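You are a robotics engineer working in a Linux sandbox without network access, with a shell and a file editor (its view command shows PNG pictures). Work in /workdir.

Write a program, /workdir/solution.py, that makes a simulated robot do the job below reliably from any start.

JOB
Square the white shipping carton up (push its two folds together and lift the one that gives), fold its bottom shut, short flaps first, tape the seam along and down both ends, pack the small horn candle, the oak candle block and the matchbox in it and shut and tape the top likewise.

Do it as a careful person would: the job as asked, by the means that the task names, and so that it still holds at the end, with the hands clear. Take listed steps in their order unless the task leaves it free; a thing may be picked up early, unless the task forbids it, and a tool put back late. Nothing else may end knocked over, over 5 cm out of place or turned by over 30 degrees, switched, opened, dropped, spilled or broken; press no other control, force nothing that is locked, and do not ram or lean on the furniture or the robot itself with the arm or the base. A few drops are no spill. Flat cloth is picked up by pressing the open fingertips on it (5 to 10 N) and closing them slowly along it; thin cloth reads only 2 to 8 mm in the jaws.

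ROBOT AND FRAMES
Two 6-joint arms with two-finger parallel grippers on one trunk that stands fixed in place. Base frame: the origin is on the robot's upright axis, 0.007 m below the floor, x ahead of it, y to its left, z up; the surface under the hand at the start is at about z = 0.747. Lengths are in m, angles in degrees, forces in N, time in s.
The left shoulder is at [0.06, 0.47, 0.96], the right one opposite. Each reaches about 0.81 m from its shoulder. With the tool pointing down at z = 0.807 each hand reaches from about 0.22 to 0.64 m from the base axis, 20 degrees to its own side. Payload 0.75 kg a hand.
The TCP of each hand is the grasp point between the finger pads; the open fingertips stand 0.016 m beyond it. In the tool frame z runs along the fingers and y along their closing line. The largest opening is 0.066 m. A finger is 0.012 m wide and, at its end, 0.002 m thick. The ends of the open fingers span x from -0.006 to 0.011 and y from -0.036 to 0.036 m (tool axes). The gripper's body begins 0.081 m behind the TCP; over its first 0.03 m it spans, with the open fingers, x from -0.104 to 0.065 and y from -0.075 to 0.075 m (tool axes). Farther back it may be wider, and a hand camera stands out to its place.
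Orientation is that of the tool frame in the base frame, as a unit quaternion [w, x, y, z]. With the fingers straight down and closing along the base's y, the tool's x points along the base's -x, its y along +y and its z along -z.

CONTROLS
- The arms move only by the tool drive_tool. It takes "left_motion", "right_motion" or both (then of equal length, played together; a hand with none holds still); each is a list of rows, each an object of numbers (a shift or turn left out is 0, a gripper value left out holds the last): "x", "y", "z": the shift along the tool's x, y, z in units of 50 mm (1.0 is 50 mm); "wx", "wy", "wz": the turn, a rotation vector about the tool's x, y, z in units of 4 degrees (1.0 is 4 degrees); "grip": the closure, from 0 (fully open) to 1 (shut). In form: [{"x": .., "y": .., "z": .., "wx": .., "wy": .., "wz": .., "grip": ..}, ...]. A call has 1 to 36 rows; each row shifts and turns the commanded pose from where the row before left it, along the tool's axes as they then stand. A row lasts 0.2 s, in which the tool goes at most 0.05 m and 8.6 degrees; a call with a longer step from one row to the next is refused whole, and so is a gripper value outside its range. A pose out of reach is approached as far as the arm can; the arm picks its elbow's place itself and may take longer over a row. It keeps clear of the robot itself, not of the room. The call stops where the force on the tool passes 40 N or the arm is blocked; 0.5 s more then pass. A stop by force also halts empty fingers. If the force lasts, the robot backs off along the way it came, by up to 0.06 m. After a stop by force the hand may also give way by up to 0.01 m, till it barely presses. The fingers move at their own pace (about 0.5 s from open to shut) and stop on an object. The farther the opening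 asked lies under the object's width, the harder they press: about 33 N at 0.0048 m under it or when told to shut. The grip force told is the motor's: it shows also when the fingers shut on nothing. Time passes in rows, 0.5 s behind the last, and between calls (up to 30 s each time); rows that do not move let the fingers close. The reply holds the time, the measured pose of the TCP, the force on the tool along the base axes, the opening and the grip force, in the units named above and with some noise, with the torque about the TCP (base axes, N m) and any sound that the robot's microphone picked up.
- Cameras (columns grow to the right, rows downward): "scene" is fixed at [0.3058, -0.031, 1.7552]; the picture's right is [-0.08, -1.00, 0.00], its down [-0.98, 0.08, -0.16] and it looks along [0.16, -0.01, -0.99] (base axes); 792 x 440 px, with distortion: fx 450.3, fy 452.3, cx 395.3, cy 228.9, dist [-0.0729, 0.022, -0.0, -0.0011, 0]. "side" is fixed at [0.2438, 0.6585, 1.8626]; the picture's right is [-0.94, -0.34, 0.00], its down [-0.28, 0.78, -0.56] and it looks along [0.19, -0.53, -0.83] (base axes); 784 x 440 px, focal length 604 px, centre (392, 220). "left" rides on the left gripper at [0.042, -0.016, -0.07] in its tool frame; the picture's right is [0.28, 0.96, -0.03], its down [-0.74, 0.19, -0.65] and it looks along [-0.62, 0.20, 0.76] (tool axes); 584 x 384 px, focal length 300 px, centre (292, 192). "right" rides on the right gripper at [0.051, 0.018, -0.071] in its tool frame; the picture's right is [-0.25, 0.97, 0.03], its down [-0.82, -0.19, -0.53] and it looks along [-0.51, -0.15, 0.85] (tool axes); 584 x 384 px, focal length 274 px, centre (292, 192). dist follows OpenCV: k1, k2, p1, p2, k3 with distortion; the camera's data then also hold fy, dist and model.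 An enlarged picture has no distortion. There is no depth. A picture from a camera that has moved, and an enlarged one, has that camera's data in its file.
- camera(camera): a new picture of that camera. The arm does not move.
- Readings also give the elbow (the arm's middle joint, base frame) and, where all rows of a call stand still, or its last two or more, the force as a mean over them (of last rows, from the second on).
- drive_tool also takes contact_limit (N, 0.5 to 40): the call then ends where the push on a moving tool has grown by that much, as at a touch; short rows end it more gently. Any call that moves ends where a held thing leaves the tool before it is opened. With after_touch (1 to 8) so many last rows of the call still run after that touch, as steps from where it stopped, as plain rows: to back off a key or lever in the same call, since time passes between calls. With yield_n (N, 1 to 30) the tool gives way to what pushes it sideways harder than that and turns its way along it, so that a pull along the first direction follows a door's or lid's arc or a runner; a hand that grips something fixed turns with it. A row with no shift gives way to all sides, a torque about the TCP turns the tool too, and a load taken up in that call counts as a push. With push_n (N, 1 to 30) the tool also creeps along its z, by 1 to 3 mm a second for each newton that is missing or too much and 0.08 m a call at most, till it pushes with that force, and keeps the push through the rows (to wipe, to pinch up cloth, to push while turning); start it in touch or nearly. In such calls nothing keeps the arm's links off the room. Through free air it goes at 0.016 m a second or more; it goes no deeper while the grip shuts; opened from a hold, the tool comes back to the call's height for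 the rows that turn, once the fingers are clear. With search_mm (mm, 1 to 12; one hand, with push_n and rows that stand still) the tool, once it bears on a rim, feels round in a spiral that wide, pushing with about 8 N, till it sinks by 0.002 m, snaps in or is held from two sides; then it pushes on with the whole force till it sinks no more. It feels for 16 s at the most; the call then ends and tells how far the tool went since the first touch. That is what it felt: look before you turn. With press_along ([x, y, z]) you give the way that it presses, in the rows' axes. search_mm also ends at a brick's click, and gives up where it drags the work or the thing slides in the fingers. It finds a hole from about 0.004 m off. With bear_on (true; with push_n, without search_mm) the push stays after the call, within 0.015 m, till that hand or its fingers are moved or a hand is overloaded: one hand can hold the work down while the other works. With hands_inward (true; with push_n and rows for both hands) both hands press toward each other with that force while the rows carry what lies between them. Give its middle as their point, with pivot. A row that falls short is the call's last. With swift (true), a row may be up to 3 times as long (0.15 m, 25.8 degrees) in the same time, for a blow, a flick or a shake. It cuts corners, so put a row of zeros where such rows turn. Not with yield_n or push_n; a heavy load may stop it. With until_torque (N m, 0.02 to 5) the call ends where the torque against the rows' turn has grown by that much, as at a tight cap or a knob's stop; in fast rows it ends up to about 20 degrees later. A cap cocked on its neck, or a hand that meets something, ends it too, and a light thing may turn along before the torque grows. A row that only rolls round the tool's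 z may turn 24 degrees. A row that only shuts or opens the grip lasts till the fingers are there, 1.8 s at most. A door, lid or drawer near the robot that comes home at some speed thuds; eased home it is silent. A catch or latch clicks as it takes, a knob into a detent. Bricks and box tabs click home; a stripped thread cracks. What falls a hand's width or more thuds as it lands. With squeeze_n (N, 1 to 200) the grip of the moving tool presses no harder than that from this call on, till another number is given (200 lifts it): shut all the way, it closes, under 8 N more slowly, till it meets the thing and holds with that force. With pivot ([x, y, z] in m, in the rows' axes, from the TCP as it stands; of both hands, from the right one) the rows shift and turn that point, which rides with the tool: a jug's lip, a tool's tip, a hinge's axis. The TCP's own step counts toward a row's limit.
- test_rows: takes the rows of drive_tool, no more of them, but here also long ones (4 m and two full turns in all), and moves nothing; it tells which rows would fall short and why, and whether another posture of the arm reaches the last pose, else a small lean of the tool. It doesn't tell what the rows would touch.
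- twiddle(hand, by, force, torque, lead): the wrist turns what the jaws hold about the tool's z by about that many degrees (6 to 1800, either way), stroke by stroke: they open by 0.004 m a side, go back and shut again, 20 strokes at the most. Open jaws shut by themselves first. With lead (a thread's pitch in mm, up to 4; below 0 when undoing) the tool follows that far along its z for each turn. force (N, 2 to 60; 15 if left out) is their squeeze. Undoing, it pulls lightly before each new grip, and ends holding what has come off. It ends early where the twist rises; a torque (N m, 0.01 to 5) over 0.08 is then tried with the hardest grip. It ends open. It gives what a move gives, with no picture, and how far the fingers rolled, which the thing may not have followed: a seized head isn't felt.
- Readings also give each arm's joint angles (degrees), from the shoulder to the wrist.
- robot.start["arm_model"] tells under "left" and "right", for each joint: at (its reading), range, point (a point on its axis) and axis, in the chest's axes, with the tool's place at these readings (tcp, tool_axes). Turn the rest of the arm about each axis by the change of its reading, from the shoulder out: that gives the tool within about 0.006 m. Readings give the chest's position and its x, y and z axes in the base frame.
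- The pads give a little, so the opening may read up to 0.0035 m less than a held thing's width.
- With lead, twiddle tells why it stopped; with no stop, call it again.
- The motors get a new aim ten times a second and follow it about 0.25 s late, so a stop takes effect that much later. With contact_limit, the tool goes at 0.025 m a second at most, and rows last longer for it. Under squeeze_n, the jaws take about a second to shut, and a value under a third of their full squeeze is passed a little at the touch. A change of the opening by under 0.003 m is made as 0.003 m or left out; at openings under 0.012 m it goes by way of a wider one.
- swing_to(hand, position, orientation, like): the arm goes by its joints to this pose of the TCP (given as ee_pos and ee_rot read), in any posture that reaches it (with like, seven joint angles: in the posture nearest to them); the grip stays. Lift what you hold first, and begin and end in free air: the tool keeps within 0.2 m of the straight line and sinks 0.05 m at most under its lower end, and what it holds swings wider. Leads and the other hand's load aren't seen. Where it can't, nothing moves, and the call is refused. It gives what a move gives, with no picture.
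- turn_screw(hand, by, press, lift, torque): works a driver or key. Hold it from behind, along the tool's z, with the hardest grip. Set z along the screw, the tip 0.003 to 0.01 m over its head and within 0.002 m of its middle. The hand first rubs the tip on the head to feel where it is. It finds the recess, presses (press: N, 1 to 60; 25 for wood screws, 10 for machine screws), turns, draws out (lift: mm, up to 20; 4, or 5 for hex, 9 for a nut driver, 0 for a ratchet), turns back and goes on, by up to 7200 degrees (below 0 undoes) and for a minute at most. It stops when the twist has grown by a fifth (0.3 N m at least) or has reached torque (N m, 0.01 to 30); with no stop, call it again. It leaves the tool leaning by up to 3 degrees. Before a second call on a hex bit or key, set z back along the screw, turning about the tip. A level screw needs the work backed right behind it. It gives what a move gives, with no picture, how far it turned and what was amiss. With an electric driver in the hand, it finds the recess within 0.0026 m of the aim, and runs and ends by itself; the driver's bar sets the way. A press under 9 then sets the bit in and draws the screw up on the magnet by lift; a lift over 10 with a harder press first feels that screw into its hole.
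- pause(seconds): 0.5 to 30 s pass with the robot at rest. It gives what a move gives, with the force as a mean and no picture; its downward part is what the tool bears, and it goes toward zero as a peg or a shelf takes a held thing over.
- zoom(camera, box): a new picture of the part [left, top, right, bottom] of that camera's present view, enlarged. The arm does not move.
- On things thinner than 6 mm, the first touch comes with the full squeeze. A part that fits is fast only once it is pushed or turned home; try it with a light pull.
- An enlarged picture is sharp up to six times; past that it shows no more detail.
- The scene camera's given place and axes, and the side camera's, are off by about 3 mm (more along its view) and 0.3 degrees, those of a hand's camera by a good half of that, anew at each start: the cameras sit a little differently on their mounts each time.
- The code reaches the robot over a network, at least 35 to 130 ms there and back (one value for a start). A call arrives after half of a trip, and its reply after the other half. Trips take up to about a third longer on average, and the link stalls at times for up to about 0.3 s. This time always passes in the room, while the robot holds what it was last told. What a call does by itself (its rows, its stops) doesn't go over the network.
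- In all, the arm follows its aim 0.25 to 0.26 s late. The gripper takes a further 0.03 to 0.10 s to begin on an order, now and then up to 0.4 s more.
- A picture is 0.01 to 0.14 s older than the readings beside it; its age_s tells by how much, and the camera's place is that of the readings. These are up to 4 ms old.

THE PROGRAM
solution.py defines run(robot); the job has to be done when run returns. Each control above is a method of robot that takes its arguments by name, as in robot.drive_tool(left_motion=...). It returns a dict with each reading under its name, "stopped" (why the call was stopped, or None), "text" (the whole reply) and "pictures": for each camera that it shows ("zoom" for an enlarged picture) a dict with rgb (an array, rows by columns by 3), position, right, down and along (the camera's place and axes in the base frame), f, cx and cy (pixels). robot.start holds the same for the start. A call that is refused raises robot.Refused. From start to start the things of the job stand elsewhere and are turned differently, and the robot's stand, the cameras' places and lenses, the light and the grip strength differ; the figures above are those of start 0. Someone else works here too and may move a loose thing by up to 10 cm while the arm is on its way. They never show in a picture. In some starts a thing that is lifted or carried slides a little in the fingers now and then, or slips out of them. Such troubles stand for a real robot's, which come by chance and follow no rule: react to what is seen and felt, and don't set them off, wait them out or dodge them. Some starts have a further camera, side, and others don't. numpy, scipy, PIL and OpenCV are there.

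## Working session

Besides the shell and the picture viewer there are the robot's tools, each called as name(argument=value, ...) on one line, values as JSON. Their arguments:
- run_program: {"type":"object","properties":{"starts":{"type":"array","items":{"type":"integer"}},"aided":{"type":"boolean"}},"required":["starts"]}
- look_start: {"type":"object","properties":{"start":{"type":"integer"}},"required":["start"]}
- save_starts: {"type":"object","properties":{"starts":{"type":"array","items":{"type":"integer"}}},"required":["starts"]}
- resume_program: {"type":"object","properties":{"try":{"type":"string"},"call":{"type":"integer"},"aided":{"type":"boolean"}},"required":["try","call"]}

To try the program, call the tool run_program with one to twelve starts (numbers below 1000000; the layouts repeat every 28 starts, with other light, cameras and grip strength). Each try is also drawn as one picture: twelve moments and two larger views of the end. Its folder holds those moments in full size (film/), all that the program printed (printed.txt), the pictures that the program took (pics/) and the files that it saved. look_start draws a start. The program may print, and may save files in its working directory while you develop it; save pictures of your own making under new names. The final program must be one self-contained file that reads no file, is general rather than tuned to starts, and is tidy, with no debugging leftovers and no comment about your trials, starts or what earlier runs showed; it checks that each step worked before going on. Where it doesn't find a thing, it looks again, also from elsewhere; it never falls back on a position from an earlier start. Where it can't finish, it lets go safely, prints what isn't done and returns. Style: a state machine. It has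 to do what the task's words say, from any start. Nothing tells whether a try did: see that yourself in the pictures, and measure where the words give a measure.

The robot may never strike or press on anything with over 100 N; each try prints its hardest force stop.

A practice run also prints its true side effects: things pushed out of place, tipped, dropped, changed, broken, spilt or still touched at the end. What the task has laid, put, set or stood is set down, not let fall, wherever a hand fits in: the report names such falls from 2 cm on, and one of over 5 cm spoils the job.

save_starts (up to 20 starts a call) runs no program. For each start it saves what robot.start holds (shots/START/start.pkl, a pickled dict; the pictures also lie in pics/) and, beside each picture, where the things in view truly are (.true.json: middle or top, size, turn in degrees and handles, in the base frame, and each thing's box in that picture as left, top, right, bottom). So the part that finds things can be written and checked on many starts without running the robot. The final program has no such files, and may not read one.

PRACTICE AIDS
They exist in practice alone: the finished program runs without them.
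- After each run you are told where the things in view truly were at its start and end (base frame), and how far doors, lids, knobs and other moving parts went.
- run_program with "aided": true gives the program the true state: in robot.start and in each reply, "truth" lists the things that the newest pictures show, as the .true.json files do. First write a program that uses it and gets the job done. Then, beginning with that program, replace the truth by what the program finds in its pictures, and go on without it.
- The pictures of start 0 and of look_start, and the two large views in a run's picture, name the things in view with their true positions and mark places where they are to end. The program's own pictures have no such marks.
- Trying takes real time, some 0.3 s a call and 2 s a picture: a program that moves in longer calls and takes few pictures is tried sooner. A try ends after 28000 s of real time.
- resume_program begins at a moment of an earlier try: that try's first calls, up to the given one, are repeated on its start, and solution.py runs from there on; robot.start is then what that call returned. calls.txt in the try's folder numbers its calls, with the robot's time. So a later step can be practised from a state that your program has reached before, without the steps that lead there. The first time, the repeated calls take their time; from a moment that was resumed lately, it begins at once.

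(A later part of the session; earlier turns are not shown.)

```bash
cd /workdir && cat src/20_carton.py src/25_things.py
```

```text
# ---------------------------------------------------------------- the carton

LENGTH, WIDTH, HALF_WALL, FLAP, BOARD = 0.22, 0.15, 0.0505, 0.076, 0.004
FLAT_CORNER, FLAT_HEIGHT = 2.0, 0.0066   # the flat carton gapes a little; the height of its middle
BOTTOM, TOP = 0, 1
LONG, SHORT = (0, 2), (1, 3)


def strokes_round(corners, counts):
    """Cuts the sides of a polygon into so many strokes each, of five points each."""
    corners = np.array(corners, float)
    sides = zip(corners, np.roll(corners, -1, axis=0), counts)
    return np.vstack([a + (b - a) * ((np.arange(5 * n) + 0.7) / (5 * n + 0.4)).reshape(n, 5, 1) for a, b, n in sides])


def panel_strokes():
    """Strokes round both faces of the twelve panels, anticlockwise and in half sizes, and their panels."""
    strokes = [strokes_round([(-s, s, -1), (-s, s, 1), (s, s, 1), (s, s, -1)], [3, 8 if panel % 2 == 0 else 6] * 2)
               for panel in range(12) for s in (1, -1)]
    return np.vstack(strokes), np.repeat(np.arange(24) // 2, [len(s) for s in strokes])


PANEL_STROKES, PANEL_OF = panel_strokes()


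class Flap(namedtuple('Flap', 'hinge out axis angle half')):
    """A flap: the middle of its crease, its wall's outward normal, the way it points when unfolded."""

    @property
    def crease(self):
        """The axis about which it folds inward."""
        return cross(self.out, self.axis)

    def along(self, angle=None):
        angle = self.angle if angle is None else angle
        return self.axis * cos(angle) - self.out * sin(angle)

    def normal(self, angle=None):
        return cross(self.along(angle), self.crease)

    def point(self, radius, angle=None):
        return self.hinge + self.along(angle) * radius


class Carton:
    """The tube of four walls with its eight flaps.

    Its x runs along the long walls and its z toward the bottom flaps; `corner` is the
    angle between its walls.
    """

    ink = vec(0.5, -0.4, -0.8)

    def __init__(self, centre, R, corner, folds=None):
        self.centre, self.R, self.corner = centre, R, corner
        self.folds = np.zeros((2, 4)) if folds is None else np.array(folds, float)

    @staticmethod
    def lying(centre, yaw, corner):
        return Carton(centre, frame(cross(heading(yaw), Z), y=Z), corner)

    def moved(self, Q, pivot, step=ZERO):
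        return Carton(pivot + Q @ (self.centre - pivot) + step, Q @ self.R, self.corner, self.folds)

    def corners(self):
        long = self.R[:, 0] * LENGTH / 2
        short = self.R @ heading(self.corner) * WIDTH / 2
        return self.centre + np.array([-long - short, long - short, long + short, short - long])

    @property
    def upper(self):
        return BOTTOM if self.R[2, 2] > 0 else TOP

    def flap(self, wall, end=None):
        end = self.upper if end is None else end
        a, b = self.corners()[[wall, (wall + 1) % 4]]
        out = cross(unit(b - a), self.R[:, 2])
        axis = self.R[:, 2] * (1 if end == BOTTOM else -1)
        hinge = (a + b + out * BOARD) / 2 + axis * (HALF_WALL - BOARD * (wall in SHORT))
        return Flap(hinge, out, axis, self.folds[end, wall], norm(b - a) / 2 - 0.003)

    def facing(self, direction, walls):
        return max(walls, key=lambda wall: self.flap(wall).out @ direction)

    @cached_property
    def boxes(self):
        """The walls, the bottom flaps and the top flaps."""
        walls, flaps = [], []
        for end, wall in itertools.product((BOTTOM, TOP), range(4)):
            f = self.flap(wall, end)
            flaps.append(Box(f.point(FLAP / 2), np.column_stack([f.crease, f.normal(), f.along()]),
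                             vec(f.half, BOARD / 2, FLAP / 2)))
            if end == BOTTOM:
                height = (f.hinge - self.centre) @ f.axis
                walls.append(Box(f.hinge - f.axis * height, np.column_stack([f.crease, f.out, f.axis]),
                                 vec(f.half + 0.003, BOARD / 2, height)))
        return walls + flaps

    @cached_property
    def faces(self):
        """The strokes round the panels' broad faces, and those faces' normals."""
        centres, axes, halves = (np.array(part)[PANEL_OF] for part in zip(*self.boxes))
        strokes = centres[:, None] + np.einsum('gij,gkj->gki', axes, PANEL_STROKES * halves[:, None])
        return strokes, axes[:, :, 1] * PANEL_STROKES[:, 0, 1:2]

    def outline(self, eye):
        return self.faces[0]

    def visible(self, strokes, eye):
        middles = strokes.mean(axis=1)
        rays = (eye - middles) / np.linalg.norm(eye - middles, axis=1)[:, None]
        level = PANEL_STROKES[:, :, 2].mean(axis=1)
        on_wall = PANEL_OF < 4
        fold = self.folds[np.where(on_wall, level < 0, PANEL_OF // 4 - 1), PANEL_OF % 4]
        unbent = ((level < -0.999) | on_wall & (level > 0.999)) & (np.abs(fold) < 35)
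        seen = (np.sum(self.faces[1] * rays, axis=1) > 0.15) & ~unbent
        seen[seen] = ~shadowed(middles[seen] + self.faces[1][seen] * 0.0005, rays[seen], self.boxes)
        return seen


# ---------------------------------------------------------------- the loose things

PLAIN, DARK, RED, PALE = ZERO, vec(-1, 0.3, 0), vec(0, 1, -0.2), vec(0.7, -0.7, 0)


def ring(centre, radius, count):
    """Strokes anticlockwise round a level circle."""
    angles = np.linspace(0, 360, 5 * count, endpoint=False).reshape(count, 5, 1)
    return centre + radius * (X * cos(angles) + Y * sin(angles))


def rectangle(half_x, half_y, height, counts):
    return strokes_round([(half_x * x, half_y * y, height) for x, y in ((-1, -1), (1, -1), (1, 1), (-1, 1))], counts * 2)


def flanks(spine, eye, count):
    """Strokes along both sides of a round body as the eye sees it; the spine's rows are (x, y, z, radius)."""
    curve = CubicSpline(np.linspace(0, 1, len(spine)), spine)
    steps = np.linspace(0.02, 0.98, 5 * count)
    points, radii = curve(steps)[:, :3], curve(steps)[:, 3:]
    side = np.cross(curve(steps, 1)[:, :3], eye - points)
    side *= radii / np.linalg.norm(side, axis=1)[:, None]
    return np.vstack([points + side, (points - side)[::-1]]).reshape(-1, 5, 3)


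class Thing:
    """A loose thing. Its measures are in mm, from the spot on the table under its grasp."""

    name = ''
    symmetry = 360    # the turn after which it looks the same
    shell = None      # balls (x, y, z, radius) that fill it
    breadth = 0       # between the jaws
    grasp_height = 0  # of the fingertips
    size_spread = 0.06

    def __init__(self, centre, R, size=1.0):
        self.centre, self.R, self.size = centre, R, size

    def parts(self, eye):
        """Pairs of strokes and of how their inside differs in colour; the most telling first."""
        raise NotImplementedError

    def at(self, local):
        return self.centre + local @ self.R.T * (self.size / 1000)

    @cached_property
    def ink(self):
        return np.vstack([np.tile(ink, (len(strokes), 1)) for strokes, ink in self.parts(Z * 1000)])

    @cached_property
    def balls(self):
        return np.c_[self.at(self.shell[:, :3]), self.shell[:, 3] * self.size / 1000]

    @property
    def width(self):
        return self.breadth * self.size / 1000

    def outline(self, eye):
        return self.at(np.vstack([strokes for strokes, _ in self.parts((eye - self.centre) @ self.R * 1000)]))

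    def visible(self, strokes, eye):
        return np.ones(len(strokes), bool)

    def posed(self, centre, R):
        return type(self)(centre, R, self.size)

    def nudged(self, x):
        """Shifted by x[:3], turned by x[3] and grown by x[4]."""
        return type(self)(self.centre + x[:3], turn(Z, x[3]) @ self.R, self.size + x[4])


class Horn(Thing):
    name, breadth, grasp_height = 'horn candle', 38, 7
    shell = np.array([(42, 0, 18.5, 20.5), (20, -1, 17, 20.2), (0, 0, 15.5, 19), (-24, 6, 14, 16.5),
                      (-44, 16, 12.5, 13), (-60, 29, 11.5, 9), (-70, 42, 11, 5.5), (-75, 55, 10.5, 2)])

    def parts(self, eye):
        x, y, z, radius = self.shell[0]
        mouth = ring(ZERO, radius, 8) @ np.array([Y, Z, X]) + (x, y, z)
        return [(flanks(self.shell, eye, 9), DARK), (mouth[:4], PLAIN)]


class Block(Thing):
    name, symmetry, breadth, grasp_height = 'candle block', 90, 54, 12
    shell = np.array([(x, y, 22, 15) for x in (-14, 14) for y in (-14, 14)])

    def parts(self, eye):
        return [(ring(Z * 36, 18.3, 12), DARK), (rectangle(27, 27, 36, [4, 4]), PLAIN)]


class Matchbox(Thing):
    name, symmetry, breadth, grasp_height = 'matchbox', 180, 48, 6
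    shell = np.array([(x, y, 11, 13) for x in (-27, -9, 9, 27) for y in (-13, 13)])

    def parts(self, eye):
        return [(rectangle(32, 19, 22, [5, 3]), PALE), (rectangle(37.5, 24, 22, [4, 3]), PLAIN)]


class Gun(Thing):
    """The tape gun lies on its side plate; x runs from its handle toward its roller."""

    name, breadth, size_spread = 'tape gun', 24, 0.001
    roll, roller = vec(77, 27, 0), vec(183.5, -34, 0)
    shell = np.array([(x, 0, 29, 16) for x in range(-97, 12, 20)]
                     + [(77 + 29 * cos(a), 27 + 29 * sin(a), 29, 27) for a in range(0, 360, 45)]
                     + [(x, y, z, 13) for x, y in ((183, -34), (165, -45), (160, -15)) for z in (15, 43)]
                     + [(134, -13, 29, 25), (97, -28, 29, 20)])

    def parts(self, eye):
        side = 1 if eye[2] > 29 else -1
        face = Z * (29 + 24 * side)
        view = unit((eye - Z * 29) * (Y + Z))
        handle = flanks([(x, 0, 29, 6 + 6 * abs(view[2]) + 11 * abs(view[1])) for x in (-106, 8)], eye, 7)
        hub, roll, roller = (ring(centre + face, radius, count)[::side, ::side] for centre, radius, count in (
            (self.roll, 37.5, 14), (self.roll, 54, 14), (self.roller, 12, 6)))
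        return [(hub, RED), (handle, RED), (roll, PLAIN), (roller, DARK)]


GOODS = Horn, Block, Matchbox
```

```bash
cd /workdir && cat src/30_vision.py
```

```text
# ---------------------------------------------------------------- seeing

# Turns log RGB into brightness and two colour channels. Colour counts more, as shadows leave it alone.
CONTRAST = np.array([[1 / 3, 1 / 3, 1 / 3], [1.3, -1.3, 0], [0.6, 0.6, -1.2]], np.float32)


def sample(image, pixels, outside=0):
    flat = pixels.reshape(-1, pixels.shape[-2], 2).astype(np.float32)
    values = cv2.remap(image, flat, None, cv2.INTER_LINEAR, borderValue=outside)
    return values.reshape(pixels.shape[:-1] + image.shape[2:])


class Stand:
    """How a fixed camera truly sits."""

    def __init__(self):
        self.error = np.zeros(6)


class View:
    """A picture, with its camera's place and the parts that the arms hide."""

    def __init__(self, picture, carrier, arms):
        self.carrier = carrier
        self.rgb = np.asarray(picture['rgb'])
        self.focal = vec(picture['f'], picture.get('fy', picture['f']))
        self.middle = vec(picture['cx'], picture['cy']) - 0.5
        self.distortion = picture.get('dist')
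        position = vec(*picture['position'])
        axes = frame(vec(*picture['along']), x=vec(*picture['right']))
        if isinstance(carrier, Arm):
            p, R = carrier.read_pose
            position, axes, self.q = R.T @ (position - p), R.T @ axes, carrier.read
        self.mount = position, axes
        self.postures = [(arm, arm.read, arm.width) for arm in arms]
        self.contrast = cv2.transform(np.log(self.rgb.astype(np.float32) + 14), CONTRAST)
        self.blurs = {}
        self.place()
        self.mask()

    def place(self):
        position, axes = self.mount
        if isinstance(self.carrier, Arm):
            p, R = self.carrier.true_pose(self.q)
            self.eye, self.axes = p + R @ (position + self.carrier.eye_error), R @ axes
        else:
            self.eye, self.axes = position + self.carrier.error[:3], exp_rot(self.carrier.error[3:]) @ axes
        return self.eye

    def project(self, points):
        local = (points - self.eye) @ self.axes
        flat = local[..., :2] / np.maximum(local[..., 2:], 1e-3)
        if self.distortion is not None:
            k1, k2, p1, p2 = self.distortion[:4]
            square = np.minimum(np.sum(flat ** 2, axis=-1, keepdims=True), 2)
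            flat = (flat * (1 + k1 * square + k2 * square ** 2 + 2 * (flat @ [p2, p1])[..., None])
                    + square * [p2, p1])
        return np.clip(flat * self.focal + self.middle, -2e4, 2e4)

    def mask(self):
        hidden = np.zeros(self.rgb.shape[:2], np.uint8)
        rim = np.array([d for d in itertools.product((-1, 0, 1), repeat=3) if any(d)], float)
        rim /= np.linalg.norm(rim, axis=1)[:, None]
        for arm, q, width in self.postures:
            balls = arm.balls(q, width)
            own = arm is self.carrier
            for part in FINGER_PARTS if own else FINGER_PARTS + ARM_PARTS:
                points = balls[part, None, :3] + rim * (balls[part, None, 3:] + (0.003 if own else 0.008))
                points = points[(points - self.eye) @ self.axes[:, 2] > 0.01]
                if len(points):
                    cv2.fillConvexPoly(hidden, cv2.convexHull(self.project(points).astype(np.int32)), 1)
        self.free = 1 - hidden.astype(np.float32)

    def shows(self, points):
        return sample(self.free, self.project(points)) > 0.99

    def blurred(self, sigma):
        if sigma not in self.blurs:
            self.blurs[sigma] = cv2.GaussianBlur(self.contrast, (0, 0), sigma)
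        return self.blurs[sigma]

    def edges(self, shape, spread):
        """Looks for each visible stroke of a shape's outline, about `spread` metres to either side.

        Gives the strokes' indices, their normals, where their middles are seen and how clearly.
        """
        strokes = shape.outline(self.eye)
        pixels = self.project(strokes)
        chord = pixels[:, -1] - pixels[:, 0]
        length = np.linalg.norm(chord, axis=1)
        index = np.flatnonzero(shape.visible(strokes, self.eye) & self.shows(strokes).all(axis=1) & (length > 3))
        if not len(index):
            return index, np.zeros((0, 2)), np.zeros((0, 2)), np.zeros(0)
        pixels, normal = pixels[index], (chord[:, ::-1] * [1, -1])[index] / length[index, None]
        width = max(1.0, spread * self.focal[0] / norm(strokes[index].mean(axis=(0, 1)) - self.eye))
        blur = float(np.clip(2 ** np.round(np.log2(width / 5)), 0.7, 4))
        steps = np.arange(-np.ceil(4 * width / blur) - 4, np.ceil(4 * width / blur) + 5) * blur / 2
        grid = pixels[:, :, None] + steps[:, None] * normal[:, None, None]
        profile = sample(self.blurred(blur), grid).mean(axis=1)
        free = sample(self.free, grid).min(axis=1) > 0.99
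        change = profile[:, 6:] - profile[:, :-6]
        ink = np.broadcast_to(shape.ink, (len(strokes), 3))[index, None]
        size = np.linalg.norm(change, axis=2) * np.where(np.sum(change * ink, axis=2) < 0, 0.3, 1)
        before, here, after = size[:, :-2], size[:, 1:-1], size[:, 2:]
        peak = (here >= before) & (here > after) & free[:, :-8] & free[:, 8:]
        strength = peak * here ** 2 / (here ** 2 + 0.12 ** 2)
        offset = steps[4:-4] + blur / 4 * (after - before) / np.maximum(2 * here - before - after, 1e-6) * peak
        best = np.arange(len(index)), np.argmax(strength * np.exp(-0.5 * (offset / width) ** 2), axis=1)
        return index, normal, pixels.mean(axis=1) + offset[best][:, None] * normal, strength[best]


Fit = namedtuple('Fit', 'shape support count error')


def fit(views, build, sigma, spread):
    """Moves the shape build(x) onto the edges in the views; x has the prior spread `sigma`.

    Gives the shape, the share of its visible outline that is borne out, how many strokes
    that outline has, and how unsure x remains.
    """
    sigma = np.array(sigma, float)
    x = np.zeros(len(sigma))

    def misfit(values):
        shape = build(values * sigma)
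        return np.concatenate([
            np.sum((view.project(shape.outline(view.place())[index]).mean(axis=1) - seen) * normal, axis=1)
            for view, (index, normal, seen, _) in zip(views, found)])

    for reach in np.r_[np.geomspace(spread, 0.001, int(2.5 * np.log(spread / 0.001)) + 2), 0.001]:
        shape = build(x * sigma)
        scales = [view.focal[0] / norm(view.place() - shape.centre) for view in views]
        found = [view.edges(shape, reach) for view in views]
        strength = np.concatenate([f[3] for f in found])
        noise = np.concatenate([np.full(len(f[0]), np.hypot(0.4, 0.4 * reach * s)) for f, s in zip(found, scales)])
        residual = misfit(x) / noise
        jacobian = np.column_stack([(misfit(x + d * 0.01) / noise - residual) / 0.01 for d in np.eye(len(x))])
        step = np.zeros(len(x))
        for _ in range(6):
            weighted = jacobian.T * strength / (1 + (residual + jacobian @ step) ** 2) / 2
            information = weighted @ jacobian + np.eye(len(x))
            step = -np.linalg.solve(information, weighted @ residual + x)
        x = x + step
    support = np.sum(strength / (1 + (residual + jacobian @ step) ** 4 / 30)) / max(len(strength), 1)
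    return Fit(build(x * sigma), support, len(strength), np.sqrt(np.diag(np.linalg.inv(information))) * sigma)


def calibrate(views, carton):
    """Finds the arms' and the cameras' errors from their views of the flat carton."""
    carriers = list(dict.fromkeys(view.carrier for view in views))
    priors = [ARM_ERRORS if isinstance(c, Arm) else np.repeat([0.004, 0.006], 3) for c in carriers]
    sigma = [vec(0.03, 0.03, 0.015, 6, 0.3)] + priors

    def build(x):
        place, *errors = np.split(x, np.cumsum([len(s) for s in sigma])[:-1])
        for carrier, error in zip(carriers, errors):
            carrier.error = error
        return Carton.lying(carton.centre + place[:3], bearing(carton.R[:, 0]) + place[3], carton.corner + place[4])

    return fit(views, build, np.concatenate(sigma), 0.03)


# A plan of the table, in which things are searched for.
CELL = 0.003
PLAN = np.stack(np.meshgrid(np.arange(0.14, 0.8, CELL), np.arange(-0.85, 0.9, CELL), 0, indexing='ij'), -1)[:, :, 0]


def cells(points):
    """The columns and rows of points in the plan."""
    return ((points - PLAN[0, 0]) / CELL)[..., 1::-1]


def disc(radius):
    return cv2.getStructuringElement(cv2.MORPH_ELLIPSE, (2 * round(radius / CELL) + 1,) * 2)


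def plan_pictures(views, height, blur=0.7):
    """What each view shows of a level plane, and where it shows it."""
    for view in views:
        pixels = view.project(PLAN + Z * height)
        yield sample(view.blurred(blur), pixels), (sample(view.free, pixels) > 0.99).astype(np.float32)


def find_flat(views, table):
    """The two ways in which the flat carton may lie on the whitest rectangle of its size."""
    total, weight = 0, 0.3
    for colours, shown in plan_pictures(views, table + 0.01):
        white = colours @ Carton.ink
        if shown.sum() > 2000:
            low, high = np.percentile(white[shown > 0], [15, 93])
            total = total + shown * np.clip((white - low) / max(high - low, 0.3) - 0.55, -0.4, 0.4)
            weight = weight + shown
    white = (total / weight).astype(np.float32)
    offsets = np.stack(np.mgrid[-95:96, -95:96], -1) * CELL
    reachable = (PLAN[..., 0] > 0.28) & (PLAN[..., 0] < 0.62) & (np.abs(PLAN[..., 1]) < 0.45)
    found = []
    for yaw in range(-150, 30, 5):
        beyond = np.max(np.abs(offsets @ turn(Z, yaw)[:2, :2]) - [(LENGTH + WIDTH) / 2, HALF_WALL + FLAP], axis=2)
        inside, around = beyond < 0, (beyond > 0) & (beyond < 0.04)
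        score = cv2.filter2D(white, -1, inside / inside.sum() - 0.8 * around / around.sum()) * reachable
        found.append((score.max(), yaw, PLAN.reshape(-1, 3)[score.argmax()]))
    _, yaw, centre = max(found, key=lambda f: f[0])
    return [Carton.lying(centre + Z * (table + FLAT_HEIGHT), yaw + k, FLAT_CORNER) for k in (0, 180)]


def fit_thing(views, thing, spread, lift=0.001):
    return fit(views, thing.nudged, [spread * 2, spread * 2, lift, 15, thing.size_spread], spread)


def match_scores(views, strokes, ink, table, yaws):
    """How well level strokes match the views at each yaw and each spot of the plan."""
    total, weight = 0, 1.0
    for colours, shown in plan_pictures(views, table + strokes[..., 2].mean()):
        inked = cv2.morphologyEx(colours @ ink.astype(np.float32), cv2.MORPH_CLOSE, disc(0.006))
        slope = np.stack(np.gradient(cv2.GaussianBlur(inked, (0, 0), 0.9)))
        shown = cv2.erode(shown, disc(0.009))
        total = total + slope * shown / (np.hypot(*slope) + 0.06)
        weight = weight + shown
    slopes = total / weight
    inward = np.cross(Z, strokes[:, -1] - strokes[:, 0])
    inward = np.repeat(inward / np.linalg.norm(inward, axis=1)[:, None], 5, axis=0)
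    half = int(np.linalg.norm(strokes, axis=2).max() / CELL) + 2
    scores = []
    for yaw in yaws:
        Q = turn(Z, yaw)
        stencil = np.zeros((2 * half + 1, 2 * half + 1, 2), np.float32)
        spots = np.round(strokes.reshape(-1, 3) @ Q.T / CELL).astype(int) + half
        np.add.at(stencil, (spots[:, 0], spots[:, 1]), (inward @ Q.T)[:, :2] / len(inward))
        scores.append(sum(cv2.filter2D(slopes[k], -1, stencil[..., k]) for k in (0, 1)))
    return np.array(scores)


def search(views, kind, table, region):
    """The best fit of a thing of this kind within a region of the plan."""
    parts = kind(ZERO, np.eye(3)).parts(Z * 9000)
    yaws = range(0, kind.symmetry, 9)
    scores = sum(match_scores(views, strokes / 1000, ink, table, yaws) for strokes, ink in parts if ink is parts[0][1])
    score, best = scores.max(axis=0) * region, scores.argmax(axis=0)
    found = []
    for _ in range(4):
        spot = np.unravel_index(score.argmax(), score.shape)
        if found and score[spot] < 0.7 * found[0][0]:
            break
        for turned in (0, 22, 45, 67) if kind is Block else (0, -7, 7):
            guess = kind(PLAN[spot] + Z * table, turn(Z, yaws[best[spot]] + turned))
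            found.append((score[spot], fit_thing(views, guess, 0.004)))
        score[np.linalg.norm(PLAN - PLAN[spot], axis=2) < 0.02] = 0
    if DEBUG: print([(round(float(a),2),round(b.support,2)) for a,b in found[::3]],round(float(score.max()),2),end=' ')
    return max(found, key=lambda f: f[0] * f[1].support)[1]


class Ground:
    """Where the table is bare, or will be once the loose things are gone, and where it is plain."""

    def __init__(self, views, table, flat):
        beside = box_distance(PLAN.reshape(-1, 3) + Z * table, flat.boxes).reshape(PLAN.shape[:2])
        around = (beside > 0.015) & (beside < 0.085)
        pictures = list(zip(views, plan_pictures(views, table)))
        tints = []
        for view, (colours, shown) in pictures:
            wood = np.vstack([c[(s > 0) & around] for v, (c, s) in pictures if v.carrier is view.carrier])
            if len(wood) > 200:
                tints.append(np.where(shown[..., None] > 0, colours[..., 1:] - np.median(wood[:, 1:], axis=0), 9))
        tints = np.array(tints)
        order = np.argsort(np.linalg.norm(tints, axis=3), axis=0)
        pick = np.take_along_axis(order, np.sum(tints[..., 0] < 9, axis=0)[None] // 3, axis=0)
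        tint = cv2.medianBlur(np.take_along_axis(tints, pick[..., None], axis=0)[0].astype(np.float32), 3)
        bare = ((np.linalg.norm(tint, axis=2) < 0.3) | (beside < 0.008)).astype(np.uint8)
        outlines = cv2.findContours(cv2.morphologyEx(bare, cv2.MORPH_OPEN, disc(0.006)), cv2.RETR_EXTERNAL,
                                    cv2.CHAIN_APPROX_SIMPLE)[0]
        self.bare = cv2.drawContours(bare * 0, [max(outlines, key=cv2.contourArea)], 0, 1, cv2.FILLED)
        cloth = cv2.morphologyEx((tint[..., 1] < -0.95).astype(np.uint8), cv2.MORPH_OPEN, disc(0.015))
        self.bare[(cv2.morphologyEx(cloth, cv2.MORPH_CLOSE, disc(0.045)) > 0) & (bare == 0)] = 0
        self.plain = (cv2.morphologyEx(tint, cv2.MORPH_GRADIENT, disc(0.075)).max(axis=2) < 0.3) & (tint[..., 0] < 9)
        self.room = None
        self.add([])

    def add(self, things):
        """Counts the places of these loose things as bare."""
        for thing in things:
            for ball in thing.balls:
                cv2.circle(self.bare, cells(ball[:3]).astype(int).tolist(), int((ball[3] + 0.012) / CELL), 1, cv2.FILLED)
        inside, outside = (cv2.distanceTransform(part, cv2.DIST_L2, 5) for part in (self.bare, 1 - self.bare))
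        self.room = (inside - outside) * CELL

    def margin(self, points):
        """How far the points lie inside the bare part."""
        return sample(self.room, cells(points)[None], -0.1)[0]
DEBUG=0
```

```bash
cd /workdir && cat src/40_body.py src/50_watch.py exp/dev2.py tools/env.py tools/b.sh exp/h1.py
```

```text
# ---------------------------------------------------------------- moving

PLATFORM = Box(vec(-0.33, 0, 0.33), np.eye(3), vec(0.5, 1, 0.5))
CLUTTER = 0.075   # nothing that lies on the table is higher
OUTSIDE = -0.56   # the right arm does not swing out beyond its shoulder


def blend(a, b, t):
    """The way point at the fraction t from a to b; b's point `at` goes straight."""
    R = a.R @ exp_rot(log_rot(a.R.T @ b.R) * t)
    point = (a.p + a.R @ b.at) * (1 - t) + (b.p + b.R @ b.at) * t
    return placed(point, R, b.opening, a.force * (1 - t) + b.force * t, b.at)


def closure(opening):
    return float(np.clip(1 - opening / OPEN, 0, 1))


class Body:
    """Turns way points into rows and plays them."""

    def __init__(self, robot):
        self.robot = robot
        self.left, self.right = self.arms = Arm('left'), Arm('right')
        self.table = 0.742
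        self.carton = self.reply = None
        self.take(robot.start if 'left_ee_pos' in robot.start else robot.pause(seconds=0.5))
        for arm in self.arms:
            arm.stand()

    def take(self, reply):
        self.reply = reply
        if 'left_ee_pos' in reply:
            for arm in self.arms:
                arm.take(reply)
        return reply

    def wait(self, seconds):
        self.take(self.robot.pause(seconds=seconds))

    def anchor(self, arm):
        """Gives the arm a commanded pose that is known exactly."""
        arm.stand()
        p, R = arm.aim(arm.q, ZERO, TIP)
        x, y, z, w = Rotation.from_matrix(R).as_quat()
        self.take(self.robot.swing_to(
            hand=arm.name, position=p.tolist(), orientation=[float(v) for v in (w, x, y, z)],
            like=np.insert(np.degrees(arm.read), 2, 0).tolist()))
        arm.command = p, R

    def move(self, ways, speed=0.14, spin=30, rest=0, **options):
        """Takes the arms in `ways` through their way points, in step with each other."""
        ways = {arm: w if isinstance(w, list) else [w] for arm, w in ways.items()}
        steps = {arm: [(arm.q, arm.way)] for arm in ways}
        for i in range(max(map(len, ways.values()))):
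            legs = {arm: (steps[arm][-1][1], w[min(i, len(w) - 1)]) for arm, w in ways.items()}
            seconds = max(max(norm(b.p - a.p) / speed, norm(b.p - a.p + (b.R - a.R) @ b.at) / speed,
                              angle_between(a.R, b.R) / spin, norm(b.force - a.force) / 20)
                          for a, b in legs.values())
            count = max(1, int(np.ceil(seconds / 0.2 - 0.05)))
            for arm, (a, b) in legs.items():
                for k in range(count):
                    way = blend(a, b, (k + 1) / count)
                    q = arm.solve(way)
                    if q is None or np.abs(q - steps[arm][-1][0]).max() > 1.6:
                        raise Trouble('the %s hand cannot reach %s' % (arm.name, np.round(way.p, 3)))
                    steps[arm].append((q, way))
        return self.play({arm: s[1:] + s[-1:] * rest for arm, s in steps.items()}, **options)

    def sweep(self, arm, path, opening):
        """Takes the arm through a list of postures."""
        steps, last = [], arm.q
        pace = 0.6 if len(arm.held) else 1
        for a, b in zip([arm.q] + path, path):
            count = int(np.degrees(np.abs(b - a).max()) * 2) + 1
            for k in range(1, count + 1):
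                q = a + (b - a) * k / count
                (p, R), (p0, R0) = arm.true_pose(q), arm.true_pose(last)
                if k == count or max(norm(p - p0) / 0.03, angle_between(R, R0) / 6.3, max(abs(q - last)) / 0.16) > pace:
                    steps.append((q, Way(p, R, opening)))
                    last = q
        self.play({arm: steps})

    def play(self, steps, **options):
        """Plays (posture, way point) steps; False if a move that feels its way met something."""
        rows = {arm: [] for arm in steps}
        for i in range(len(next(iter(steps.values())))):
            aims = {arm: arm.aim(s[i][0], s[i][1].force, s[i][1].at) for arm, s in steps.items()}
            parts = 1 + int(max(max(norm(p - arm.command[0]) / 0.049, angle_between(R, arm.command[1]) / 8.5)
                                for arm, (p, R) in aims.items()))
            for arm, (p, R) in aims.items():
                p0, R0 = arm.command
                spin = log_rot(R0.T @ R) / parts
                arm.command, arm.way = (p, R), steps[arm][i][1]
                for k in range(parts):
                    shift = (R0 @ exp_rot(spin * k)).T @ (p - p0) / parts
                    values = np.r_[shift / 0.05, np.degrees(spin) / 4].tolist()
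                    row = dict(zip(('x', 'y', 'z', 'wx', 'wy', 'wz'), values))
                    if arm.way.opening is not None:
                        row['grip'] = closure(arm.way.opening)
                    rows[arm].append(row)
        total = len(next(iter(rows.values())))
        for first in range(0, total, 36):
            motions = {arm.name + '_motion': r[first:first + 36] for arm, r in rows.items()}
            reply = self.take(self.robot.drive_tool(**motions, **options))
            if reply['stopped'] or 'out of reach' in reply['text']:
                for arm in self.arms:
                    self.anchor(arm)
                if reply['stopped'] and 'contact_limit' in options:
                    return False
                raise Trouble(reply['stopped'] or 'a pose was out of reach')
        return True

    def settle(self, *arms, within=0.0015):
        """Takes out what the free arms still lie off their way points."""
        for _ in range(2):
            off = [arm for arm in arms if norm(arm.point(arm.way.at) - arm.way.p - arm.way.R @ arm.way.at) > within]
            if not off:
                return
            for arm in off:
                arm.bias = np.clip(arm.bias + 0.8 * (arm.read - arm.q), -0.02, 0.02)
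                arm.q = arm.read
            self.move({arm: arm.way for arm in off})

    def jaws(self, arm, opening, **options):
        return self.move({arm: arm.way._replace(opening=opening)}, rest=1, **options)


    def slack(self, arm, q):
        """The room that a posture has to spare toward each thing that a travelling arm keeps off."""
        other = self.right if arm is self.left else self.left
        balls = arm.balls(q)
        return vec(box_gap(balls[7:], [PLATFORM]) - 0.015,
                   np.min(balls[:, 2] - balls[:, 3]) - self.table - CLUTTER,
                   np.min(balls[:, 1] - balls[:, 3]) - OUTSIDE,
                   box_gap(balls, self.carton and self.carton.boxes) - 0.025,
                   ball_gap(balls, other.balls(other.q)) - 0.03,
                   ball_gap(balls[:10], balls[14:]) - 0.005)

    def route(self, arm, goal):
        """Postures by which the arm gets to the posture `goal` without touching anything."""
        ends = [(arm.balls(q), self.slack(arm, q)) for q in (arm.q, goal)]

        def clear(q):
            balls = arm.balls(q)
            needed = np.min([slack + 0.12 * np.abs(balls - end).max() for end, slack in ends], axis=0)
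            return np.all(self.slack(arm, q) > np.minimum(needed, 0) - 0.004)

        def length(*path):
            return sum(np.abs(arm.balls(a) - arm.balls(b)).max() + 0.05 * norm(a - b) for a, b in zip(path, path[1:]))

        def passable(*path):
            return all(clear(a + (b - a) * t) for a, b in zip(path, path[1:])
                       for t in np.linspace(0, 1, int(length(a, b) / 0.02) + 3)[1:-1])

        if passable(arm.q, goal):
            return [goal]
        dice = np.random.default_rng(0)
        for spread in (0.05, 0.1, 0.17):
            near = [], []
            for side, q in zip(near * 40, [arm.q, goal] * 40):
                p, R = arm.true_pose(q)
                via = arm.solve(Way(p + (dice.normal(size=3) * 0.7 + Z * 0.7 - R[:, 2] * 0.5) * spread,
                                    exp_rot(dice.normal(size=3) * spread * 2) @ R))
                if via is not None and passable(q, via):
                    side.append(via)
            paths = [[q] for q in near[0] + near[1]] + [[a, b] for a in near[0][:10] for b in near[1][:10]]
            for path in sorted(paths, key=lambda vias: length(arm.q, *vias, goal)):
                if passable(*path) and passable(arm.q, path[0]) and passable(path[-1], goal):
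                    return path + [goal]
        raise Trouble('the %s arm finds no free way' % arm.name)

    def travel(self, ways):
        """Takes one arm after the other through free air to its way point."""
        for arm, way in ways.items():
            goal = arm.solve(way)
            if goal is None:
                raise Trouble('the %s hand cannot reach %s' % (arm.name, np.round(way.p, 3)))
            arm.bias = np.zeros(6)
            self.sweep(arm, self.route(arm, goal), way.opening)
            arm.way = way


# ---------------------------------------------------------------- looking

class Watch(Body):
    """Takes pictures and keeps track of where things are."""

    def __init__(self, robot):
        super().__init__(robot)
        self.stands = {name: Stand() for name in robot.start['pictures'] if name in ('scene', 'side')}
        carriers = dict(self.stands, left=self.left, right=self.right)
        self.survey = [View(picture, carriers[name], self.arms) for name, picture in robot.start['pictures'].items()]
        self.mounts = {view.carrier: view.mount for view in self.survey}

    def hand_views(self, *arms):
        self.wait(0.5)
        return [View(self.take(self.robot.camera(camera=arm.name))['pictures'][arm.name], arm, self.arms)
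                for arm in arms]

    def room_views(self, target=None, radius=0.2):
        """Pictures from the fixed cameras, enlarged round the target if there is one."""
        views = []
        for name, stand in self.stands.items():
            if target is None:
                views.append(View(self.take(self.robot.camera(camera=name))['pictures'][name], stand, self.arms))
                continue
            whole = next(view for view in self.survey if view.carrier is stand)
            size = vec(*whole.rgb.shape[1::-1])
            half = size * min(0.5, radius * whole.focal[1] / norm(target - whole.place()) / size[1])
            middle = whole.project(target)
            if np.all(np.abs(middle - size / 2) < size / 2):
                middle = np.clip(middle, half, size - half)
                reply = self.take(self.robot.zoom(camera=name, box=np.r_[middle - half, middle + half].astype(int).tolist()))
                views.append(View(reply['pictures']['zoom'], stand, self.arms))
        return views

    def viewpoints(self, arm, target, distance, lean, spare=0.0):
        """The free poses from which the arm's camera sees the target past its fingers, the best first."""
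        position, axes = self.mounts[arm]
        gaze = unit(axes[:, 2] - 0.22 * axes[:, 1])
        options = itertools.product((0, 0.08, 0.16, 0.24), (0, -17, 17, 32), range(-165, 180, 15))
        for farther, steeper, aside in sorted(options, key=lambda o: o[0] / 0.08 + abs(o[1]) / 25 + abs(o[2]) / 150):
            R = leaning(heading(bearing(target - arm.shoulder) + aside), lean + steeper)
            way = Way(target - R @ (position + gaze * (distance + farther)), R, OPEN)
            if arm.ease(way) > 0 and self.slack(arm, arm.solve(way)).min() > spare:
                yield way

    def tour(self, arm, target, count, distance=0.28):
        """So many pictures of the target, from poses as different as they can be."""
        ways = list(itertools.islice(self.viewpoints(arm, target, distance, 0, 0.025), count ** 2 * 2))
        if not ways:
            return []
        postures = np.array([arm.solve(way) for way in ways])
        weights = vec(2, 2, 2, 1.5, 1.5, 0.7)
        chosen = [int(np.argmin(np.linalg.norm(postures - np.median(postures, axis=0), axis=1)))]
        while len(chosen) < min(count, len(ways)):
            chosen.append(int(cdist(postures * weights, postures[chosen] * weights).min(axis=1).argmax()))
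        views = []
        while chosen:
            nearest = min(chosen, key=lambda i: np.abs(postures[i] - arm.q).max())
            chosen.remove(nearest)
            self.travel({arm: ways[nearest]})
            views += self.hand_views(arm)
        return views

    def look_round(self):
        """Finds the flat carton, and by it the table's height and the errors of arms and cameras."""
        middle = find_flat(self.survey, self.table)[0].centre
        self.survey += self.tour(self.left, middle + Y * 0.7, 1, 0.36)
        self.survey += self.tour(self.right, middle, 6)
        self.survey += self.tour(self.right, middle - Y * 0.28, 2, 0.33)
        self.survey += self.room_views()
        self.survey += self.tour(self.left, middle + Y * 0.3 + X * 0.03, 3)
        self.survey += self.tour(self.left, middle + Y * 0.08, 5)
        flats = find_flat(self.survey, self.table)
        found = calibrate(self.survey, max(flats, key=lambda flat: calibrate(self.survey, flat).support))
        self.carton, self.table = found.shape, found.shape.centre[2] - FLAT_HEIGHT
        for arm in self.arms:
            arm.way = Way(*arm.true_pose(arm.q))
        return found

import pickle, json, builtins, glob, copy, time, os, io, traceback
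from scipy.optimize import least_squares
np.set_printoptions(precision=4, suppress=True, linewidth=220)
def log(*a):
    with open('log.txt','a') as f: builtins.print(*a,file=f)
class _P(pickle.Pickler):
    def persistent_id(s,o):
        if isinstance(o,type) and globals().get(o.__name__) is o: return o.__name__
        if isinstance(o,Rec): return 'ROBOT'
class _U(pickle.Unpickler):
    def persistent_load(s,n): return globals().get(n)
def dump(o,name):
    with open(name,'ab') as f: _P(f).dump(o)
def loadall(name):
    o=[]
    with open(name,'rb') as f:
        while 1:
            try: o.append(_U(f).load())
            except EOFError: return o
def unpack(r):
    return dict(r,pictures={n:dict(p,rgb=cv2.imdecode(p['rgb'],1)) for n,p in r['pictures'].items()})
class Rec:
    """records every call; keeps the newest truth"""
    def __init__(s,robot):
        s.robot=robot; s.start=robot.start; s.Refused=robot.Refused; s.truth={}; s.clock=0; s.n=0; s.note('start',{},robot.start)
    def note(s,name,kw,r):
        s.clock=r.get('clock',s.clock)
        for t in r.get('truth') or []: s.truth[t['name'].replace('white shipping carton','').strip() or 'c']=dict(t,at=s.n)
        if name in('drive_tool','swing_to'): s.moved=s.n
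        if r.get('stopped') and 'contact_limit' not in kw: log('STOPPED',s.n,s.clock,r['stopped'][:130])
        ex=[l for l in r['text'].split('\n') if l.strip() and not l.startswith(('left_','right_','chest','clock','stop','taken')) and 'joints allow' not in l and 'cx and cy' not in l]
        if ex and name!='start': log('  !',s.n,' | '.join(ex)[:200])
        if not isinstance(s.robot,Replay):
            dump((name,{k:v for k,v in kw.items() if 'motion' not in k},dict(r,pictures={n:dict(p,rgb=cv2.imencode('.png',np.asarray(p['rgb']),[16,1])[1]) for n,p in (r.get('pictures') or {}).items()})),'rec.pkl')
    def __getattr__(s,name):
        if name=='moved': return 0
        if name.startswith('__'): raise AttributeError(name)
        def call(**kw):
            r=getattr(s.robot,name)(**kw); s.n+=1; s.note(name,kw,r); return r
        return call
class Replay:
    replay=True
    class Refused(Exception): pass
    def __init__(s,folder,at=1): s.L=loadall(folder+'/rec.pkl'); s.start=unpack(s.L[0][2]); s.i=at
    def __getattr__(s,name):
        def call(**kw):
            n,_,r=s.L[s.i]; assert n==name,(s.i,n,name); s.i+=1; return unpack(r)
        return call
WN=['front','right','back','left']
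def truecarton(rec,guess):
    T={n:t for n,t in rec.truth.items() if t['at']>rec.moved}
    names=['c','right wall','back wall','left wall']+[f'{w} {e} flap' for e in('bottom','top') for w in WN]
    if sum(n in T for n in names)<3: return None
    folds=guess.folds.copy(); th=guess.corner
    for i,n in enumerate(names):
        if n in T and i>3: folds.flat[i-4]=T[n]['now']
        elif n in T and i: th=180-T[n]['now'] if i==2 else T[n]['now']
    mk=lambda x: Carton(guess.centre+x[:3],exp_rot(x[3:])@guess.R,th,folds)
    def res(x):
        C=mk(x); B=C.boxes; return np.concatenate([B[i].centre-T[n]['centre'] for i,n in enumerate(names) if n in T]+[C.flap((i-4)%4,(i-4)//4).hinge-T[n]['pivot'] for i,n in enumerate(names) if n in T and i>3]+[x[3:]*1e-4])
    return mk(least_squares(res,np.zeros(6)).x)
def cs(C): return f"{(C.centre*1e3).round().astype(int)} y{bearing(C.R[:,0]):.0f} th{C.corner:.0f} {C.folds.round().astype(int).ravel()}"

def _gs(s): return dict(s.__dict__,rgb=cv2.imencode('.png',s.rgb,[16,1])[1],contrast=None,blurs={},free=cv2.imencode('.png',s.free.astype(np.uint8))[1])
def _ss(s,d):
    s.__dict__.update(d); s.rgb=cv2.imdecode(s.rgb,1); s.free=cv2.imdecode(s.free,0).astype(np.float32); s.contrast=cv2.transform(np.log(s.rgb.astype(np.float32)+14),CONTRAST)
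View.__getstate__=_gs; View.__setstate__=_ss
TN={Horn:'small horn candle',Block:'oak candle block',Matchbox:'matchbox',Gun:'red tape gun'}
def truething(kind,t):
    G=vec(*t['centre']); y=t['yaw']
    if kind is Horn: k=t['size'][2]/.125; return Horn(G+(heading(y)*-.019+heading(y-90)*.020-Z*.014)*k,turn(Z,y-90),k)
    if kind is Gun: return Gun(G-heading(y)*.042+heading(y-90)*.017-Z*.029,turn(Z,y))
    return kind(G-Z*t['size'][2]/2,turn(Z,y),t['size'][1]*1e3/kind.breadth)
def tdiff(a,t,off=ZERO): return f"{((a.centre-t.centre-off)@t.R*1e3).round(1)} y{wrap(bearing(a.R[:,0])-bearing(t.R[:,0]),a.symmetry):.1f} k{a.size/t.size:.3f}"
import builtins,glob,pickle,sys,time,os,json
for _f in sorted(glob.glob('/workdir/src/*.py')): exec(compile(open(_f).read(),_f,'exec'))
np.set_printoptions(precision=4,suppress=True,linewidth=200)
def draw(v,shapes,scale=1,tag='',crop=None):
    im=cv2.resize(np.ascontiguousarray(v.rgb[...,::-1]),None,fx=scale,fy=scale,interpolation=cv2.INTER_CUBIC); v.place()
    for c in cv2.findContours(cv2.resize((v.free<.5).astype(np.uint8),im.shape[1::-1]),0,2)[0]: cv2.polylines(im,[c],1,(255,0,255),1)
    for s,col in zip(shapes,[(0,255,0),(0,255,255),(255,255,0),(0,0,255),(255,0,0)]*3):
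        st=s.outline(v.eye); ok=s.visible(st,v.eye)
        for p in v.project(st[ok])[:,::2].reshape(-1,2): cv2.circle(im,tuple(((p+.5)*scale-.5).round().astype(int).tolist()),0 if scale<1.4 else 1,col,-1)
    if crop:
        c=(v.project(shapes[0].centre)+.5)*scale; im=cv2.getRectSubPix(im,(crop,crop),tuple(np.clip(c,0,3000).tolist()))
    cv2.putText(im,tag,(2,12),0,.45,(0,255,255)); return im
def mont(ims,cols,size=None,out='/workdir/v/a.jpg'):
    size=size or ims[0].shape[1::-1]; ims=[cv2.resize(i,size,interpolation=cv2.INTER_AREA) for i in ims]; ims+=[ims[0]*0]*(-len(ims)%cols)
    cv2.imwrite(out,np.vstack([np.hstack(ims[i:i+cols]) for i in range(0,len(ims),cols)]),[1,93])
exec(compile(open('/workdir/exp/dev2.py').read(),'/workdir/exp/dev2.py','exec')); log=print
LAY=pickle.load(open('/workdir/shots/lay.pkl','rb'))
def start(s): return type('R',(),dict(start=pickle.load(open(f'/workdir/shots/{s}/start.pkl','rb'))))
def rect(v,O,e1,e2,r1,r2,res,dots=True):
    g1,g2=np.meshgrid(np.arange(r1[0],r1[1],res),np.arange(r2[0],r2[1],res)); v.place()
    im=np.ascontiguousarray(sample(v.rgb,v.project(O+g1[...,None]*e1+g2[...,None]*e2))[...,::-1])
    for a in range(int(np.ceil(r1[0]*100)),int(r1[1]*100)+1):
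        for b in range(int(np.ceil(r2[0]*100)),int(r2[1]*100)+1):
            if dots: cv2.circle(im,(round((a/100-r1[0])/res),round((b/100-r2[0])/res)),3 if a==b==0 else 1 if a%5==b%5==0 else 0,(255,255,0),-1)
    return im
def survey(s,run='044'): return loadall(glob.glob(f'/workdir/runs/{run}_start{s}/survey.pkl')[0])[0]
#!/bin/bash
# b.sh [exp file]: builds solution.py from src (+ dev harness + experiment)
cd /workdir; if [ -z "$1" ]; then cat src/*.py > solution.py; else cat src/*.py exp/dev2.py "$@" > solution.py; fi; python3 -m py_compile solution.py; wc -l solution.py
def gunballs():
    g=[(x,17,0,17) for x in range(-140,-20,24)]+[(35+29*cos(t),-10+29*sin(t),0,27) for t in range(0,360,45)]+[(141.5,51,z,12) for z in(-14,0,14)]+[(118,32,z,14) for z in(-12,12)]+[(92,30,0,25),(55,45,0,20)]
    return np.array([(4-(a+42),17-b,11-c,r) for a,b,c,r in g])/1e3
def run(robot):
    try:
        b=Watch(Rec(robot)); L,Rr=b.arms
        for a in b.arms: b.anchor(a)
        f=b.look_round()
        dump((b,b.robot.truth),'survey.pkl')
        T=truecarton(b.robot,b.carton)
        log(b.robot.clock,f.support,f.count,cs(b.carton),T and ((b.carton.centre-T.centre)*1e3).round(1))
        for name in ('small horn candle','oak candle block','matchbox'):
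            t=b.robot.truth[name]; G=vec(*t['centre']); yaws=[t['yaw']+k for k in range(0,360,90 if 'oak' in name else 180)]
            if 'horn' in name: G=G-heading(t['yaw'])*.015-heading(t['yaw']+90)*.019; yaws=[t['yaw']-110]
            G[2]=b.table+.008
            W=[backed(placed(G,leaning(heading(y),l),OPEN),.09) for l in(25,40,10) for y in sorted(yaws,key=lambda y:abs(wrap(y+35)))]
            W=[w for w in W if L.ease(w)>0]
            if W:
                b.travel({L:W[0]}); dump((name,b.hand_views(L),b.robot.truth[name]),'close.pkl')
        b.tour(L,vec(.42,-.1,.85),1)
        g=b.robot.truth['red tape gun']; G=vec(*g['centre']); e1=heading(g['yaw']); e2=cross(e1,Z)
        w=placed(G-e1*.042+e2*.017-Z*.005,leaning(e1,0),.05)
        b.travel({Rr:backed(w,.11)}); dump(('gun',b.hand_views(Rr),b.robot.truth['red tape gun']),'close.pkl')
        if norm(vec(*b.robot.truth['red tape gun']['centre'])-G)>.004: return log('gun moved')
        b.settle(Rr); b.move({Rr:w},speed=.08); b.jaws(Rr,0); Rr.load=(4.5,vec(-.058,.012,.011)); Rr.held=gunballs(); w=Rr.way
        dump(('gripped',b.hand_views(Rr),b.robot.truth['red tape gun']),'close.pkl')
        b.move({Rr:Rr.shifted(Z*.15)},speed=.06); dump(('lifted',b.hand_views(Rr),b.robot.truth['red tape gun']),'close.pkl')
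        b.travel({Rr:placed(vec(.52,-.11,b.table+.12),frame(heading(84),x=Z),at=vec(-.1795,-.034,.011))})
        dump(('held',b.hand_views(Rr,L),b.robot.truth['red tape gun']),'close.pkl')
        b.travel({Rr:backed(w,.15)}); b.move({Rr:w},speed=.06); Rr.load=None; Rr.held=np.zeros((0,4)); b.jaws(Rr,.05); b.move({Rr:Rr.shifted(Z*.15)})
    except Exception: log(traceback.format_exc()[-500:])
```

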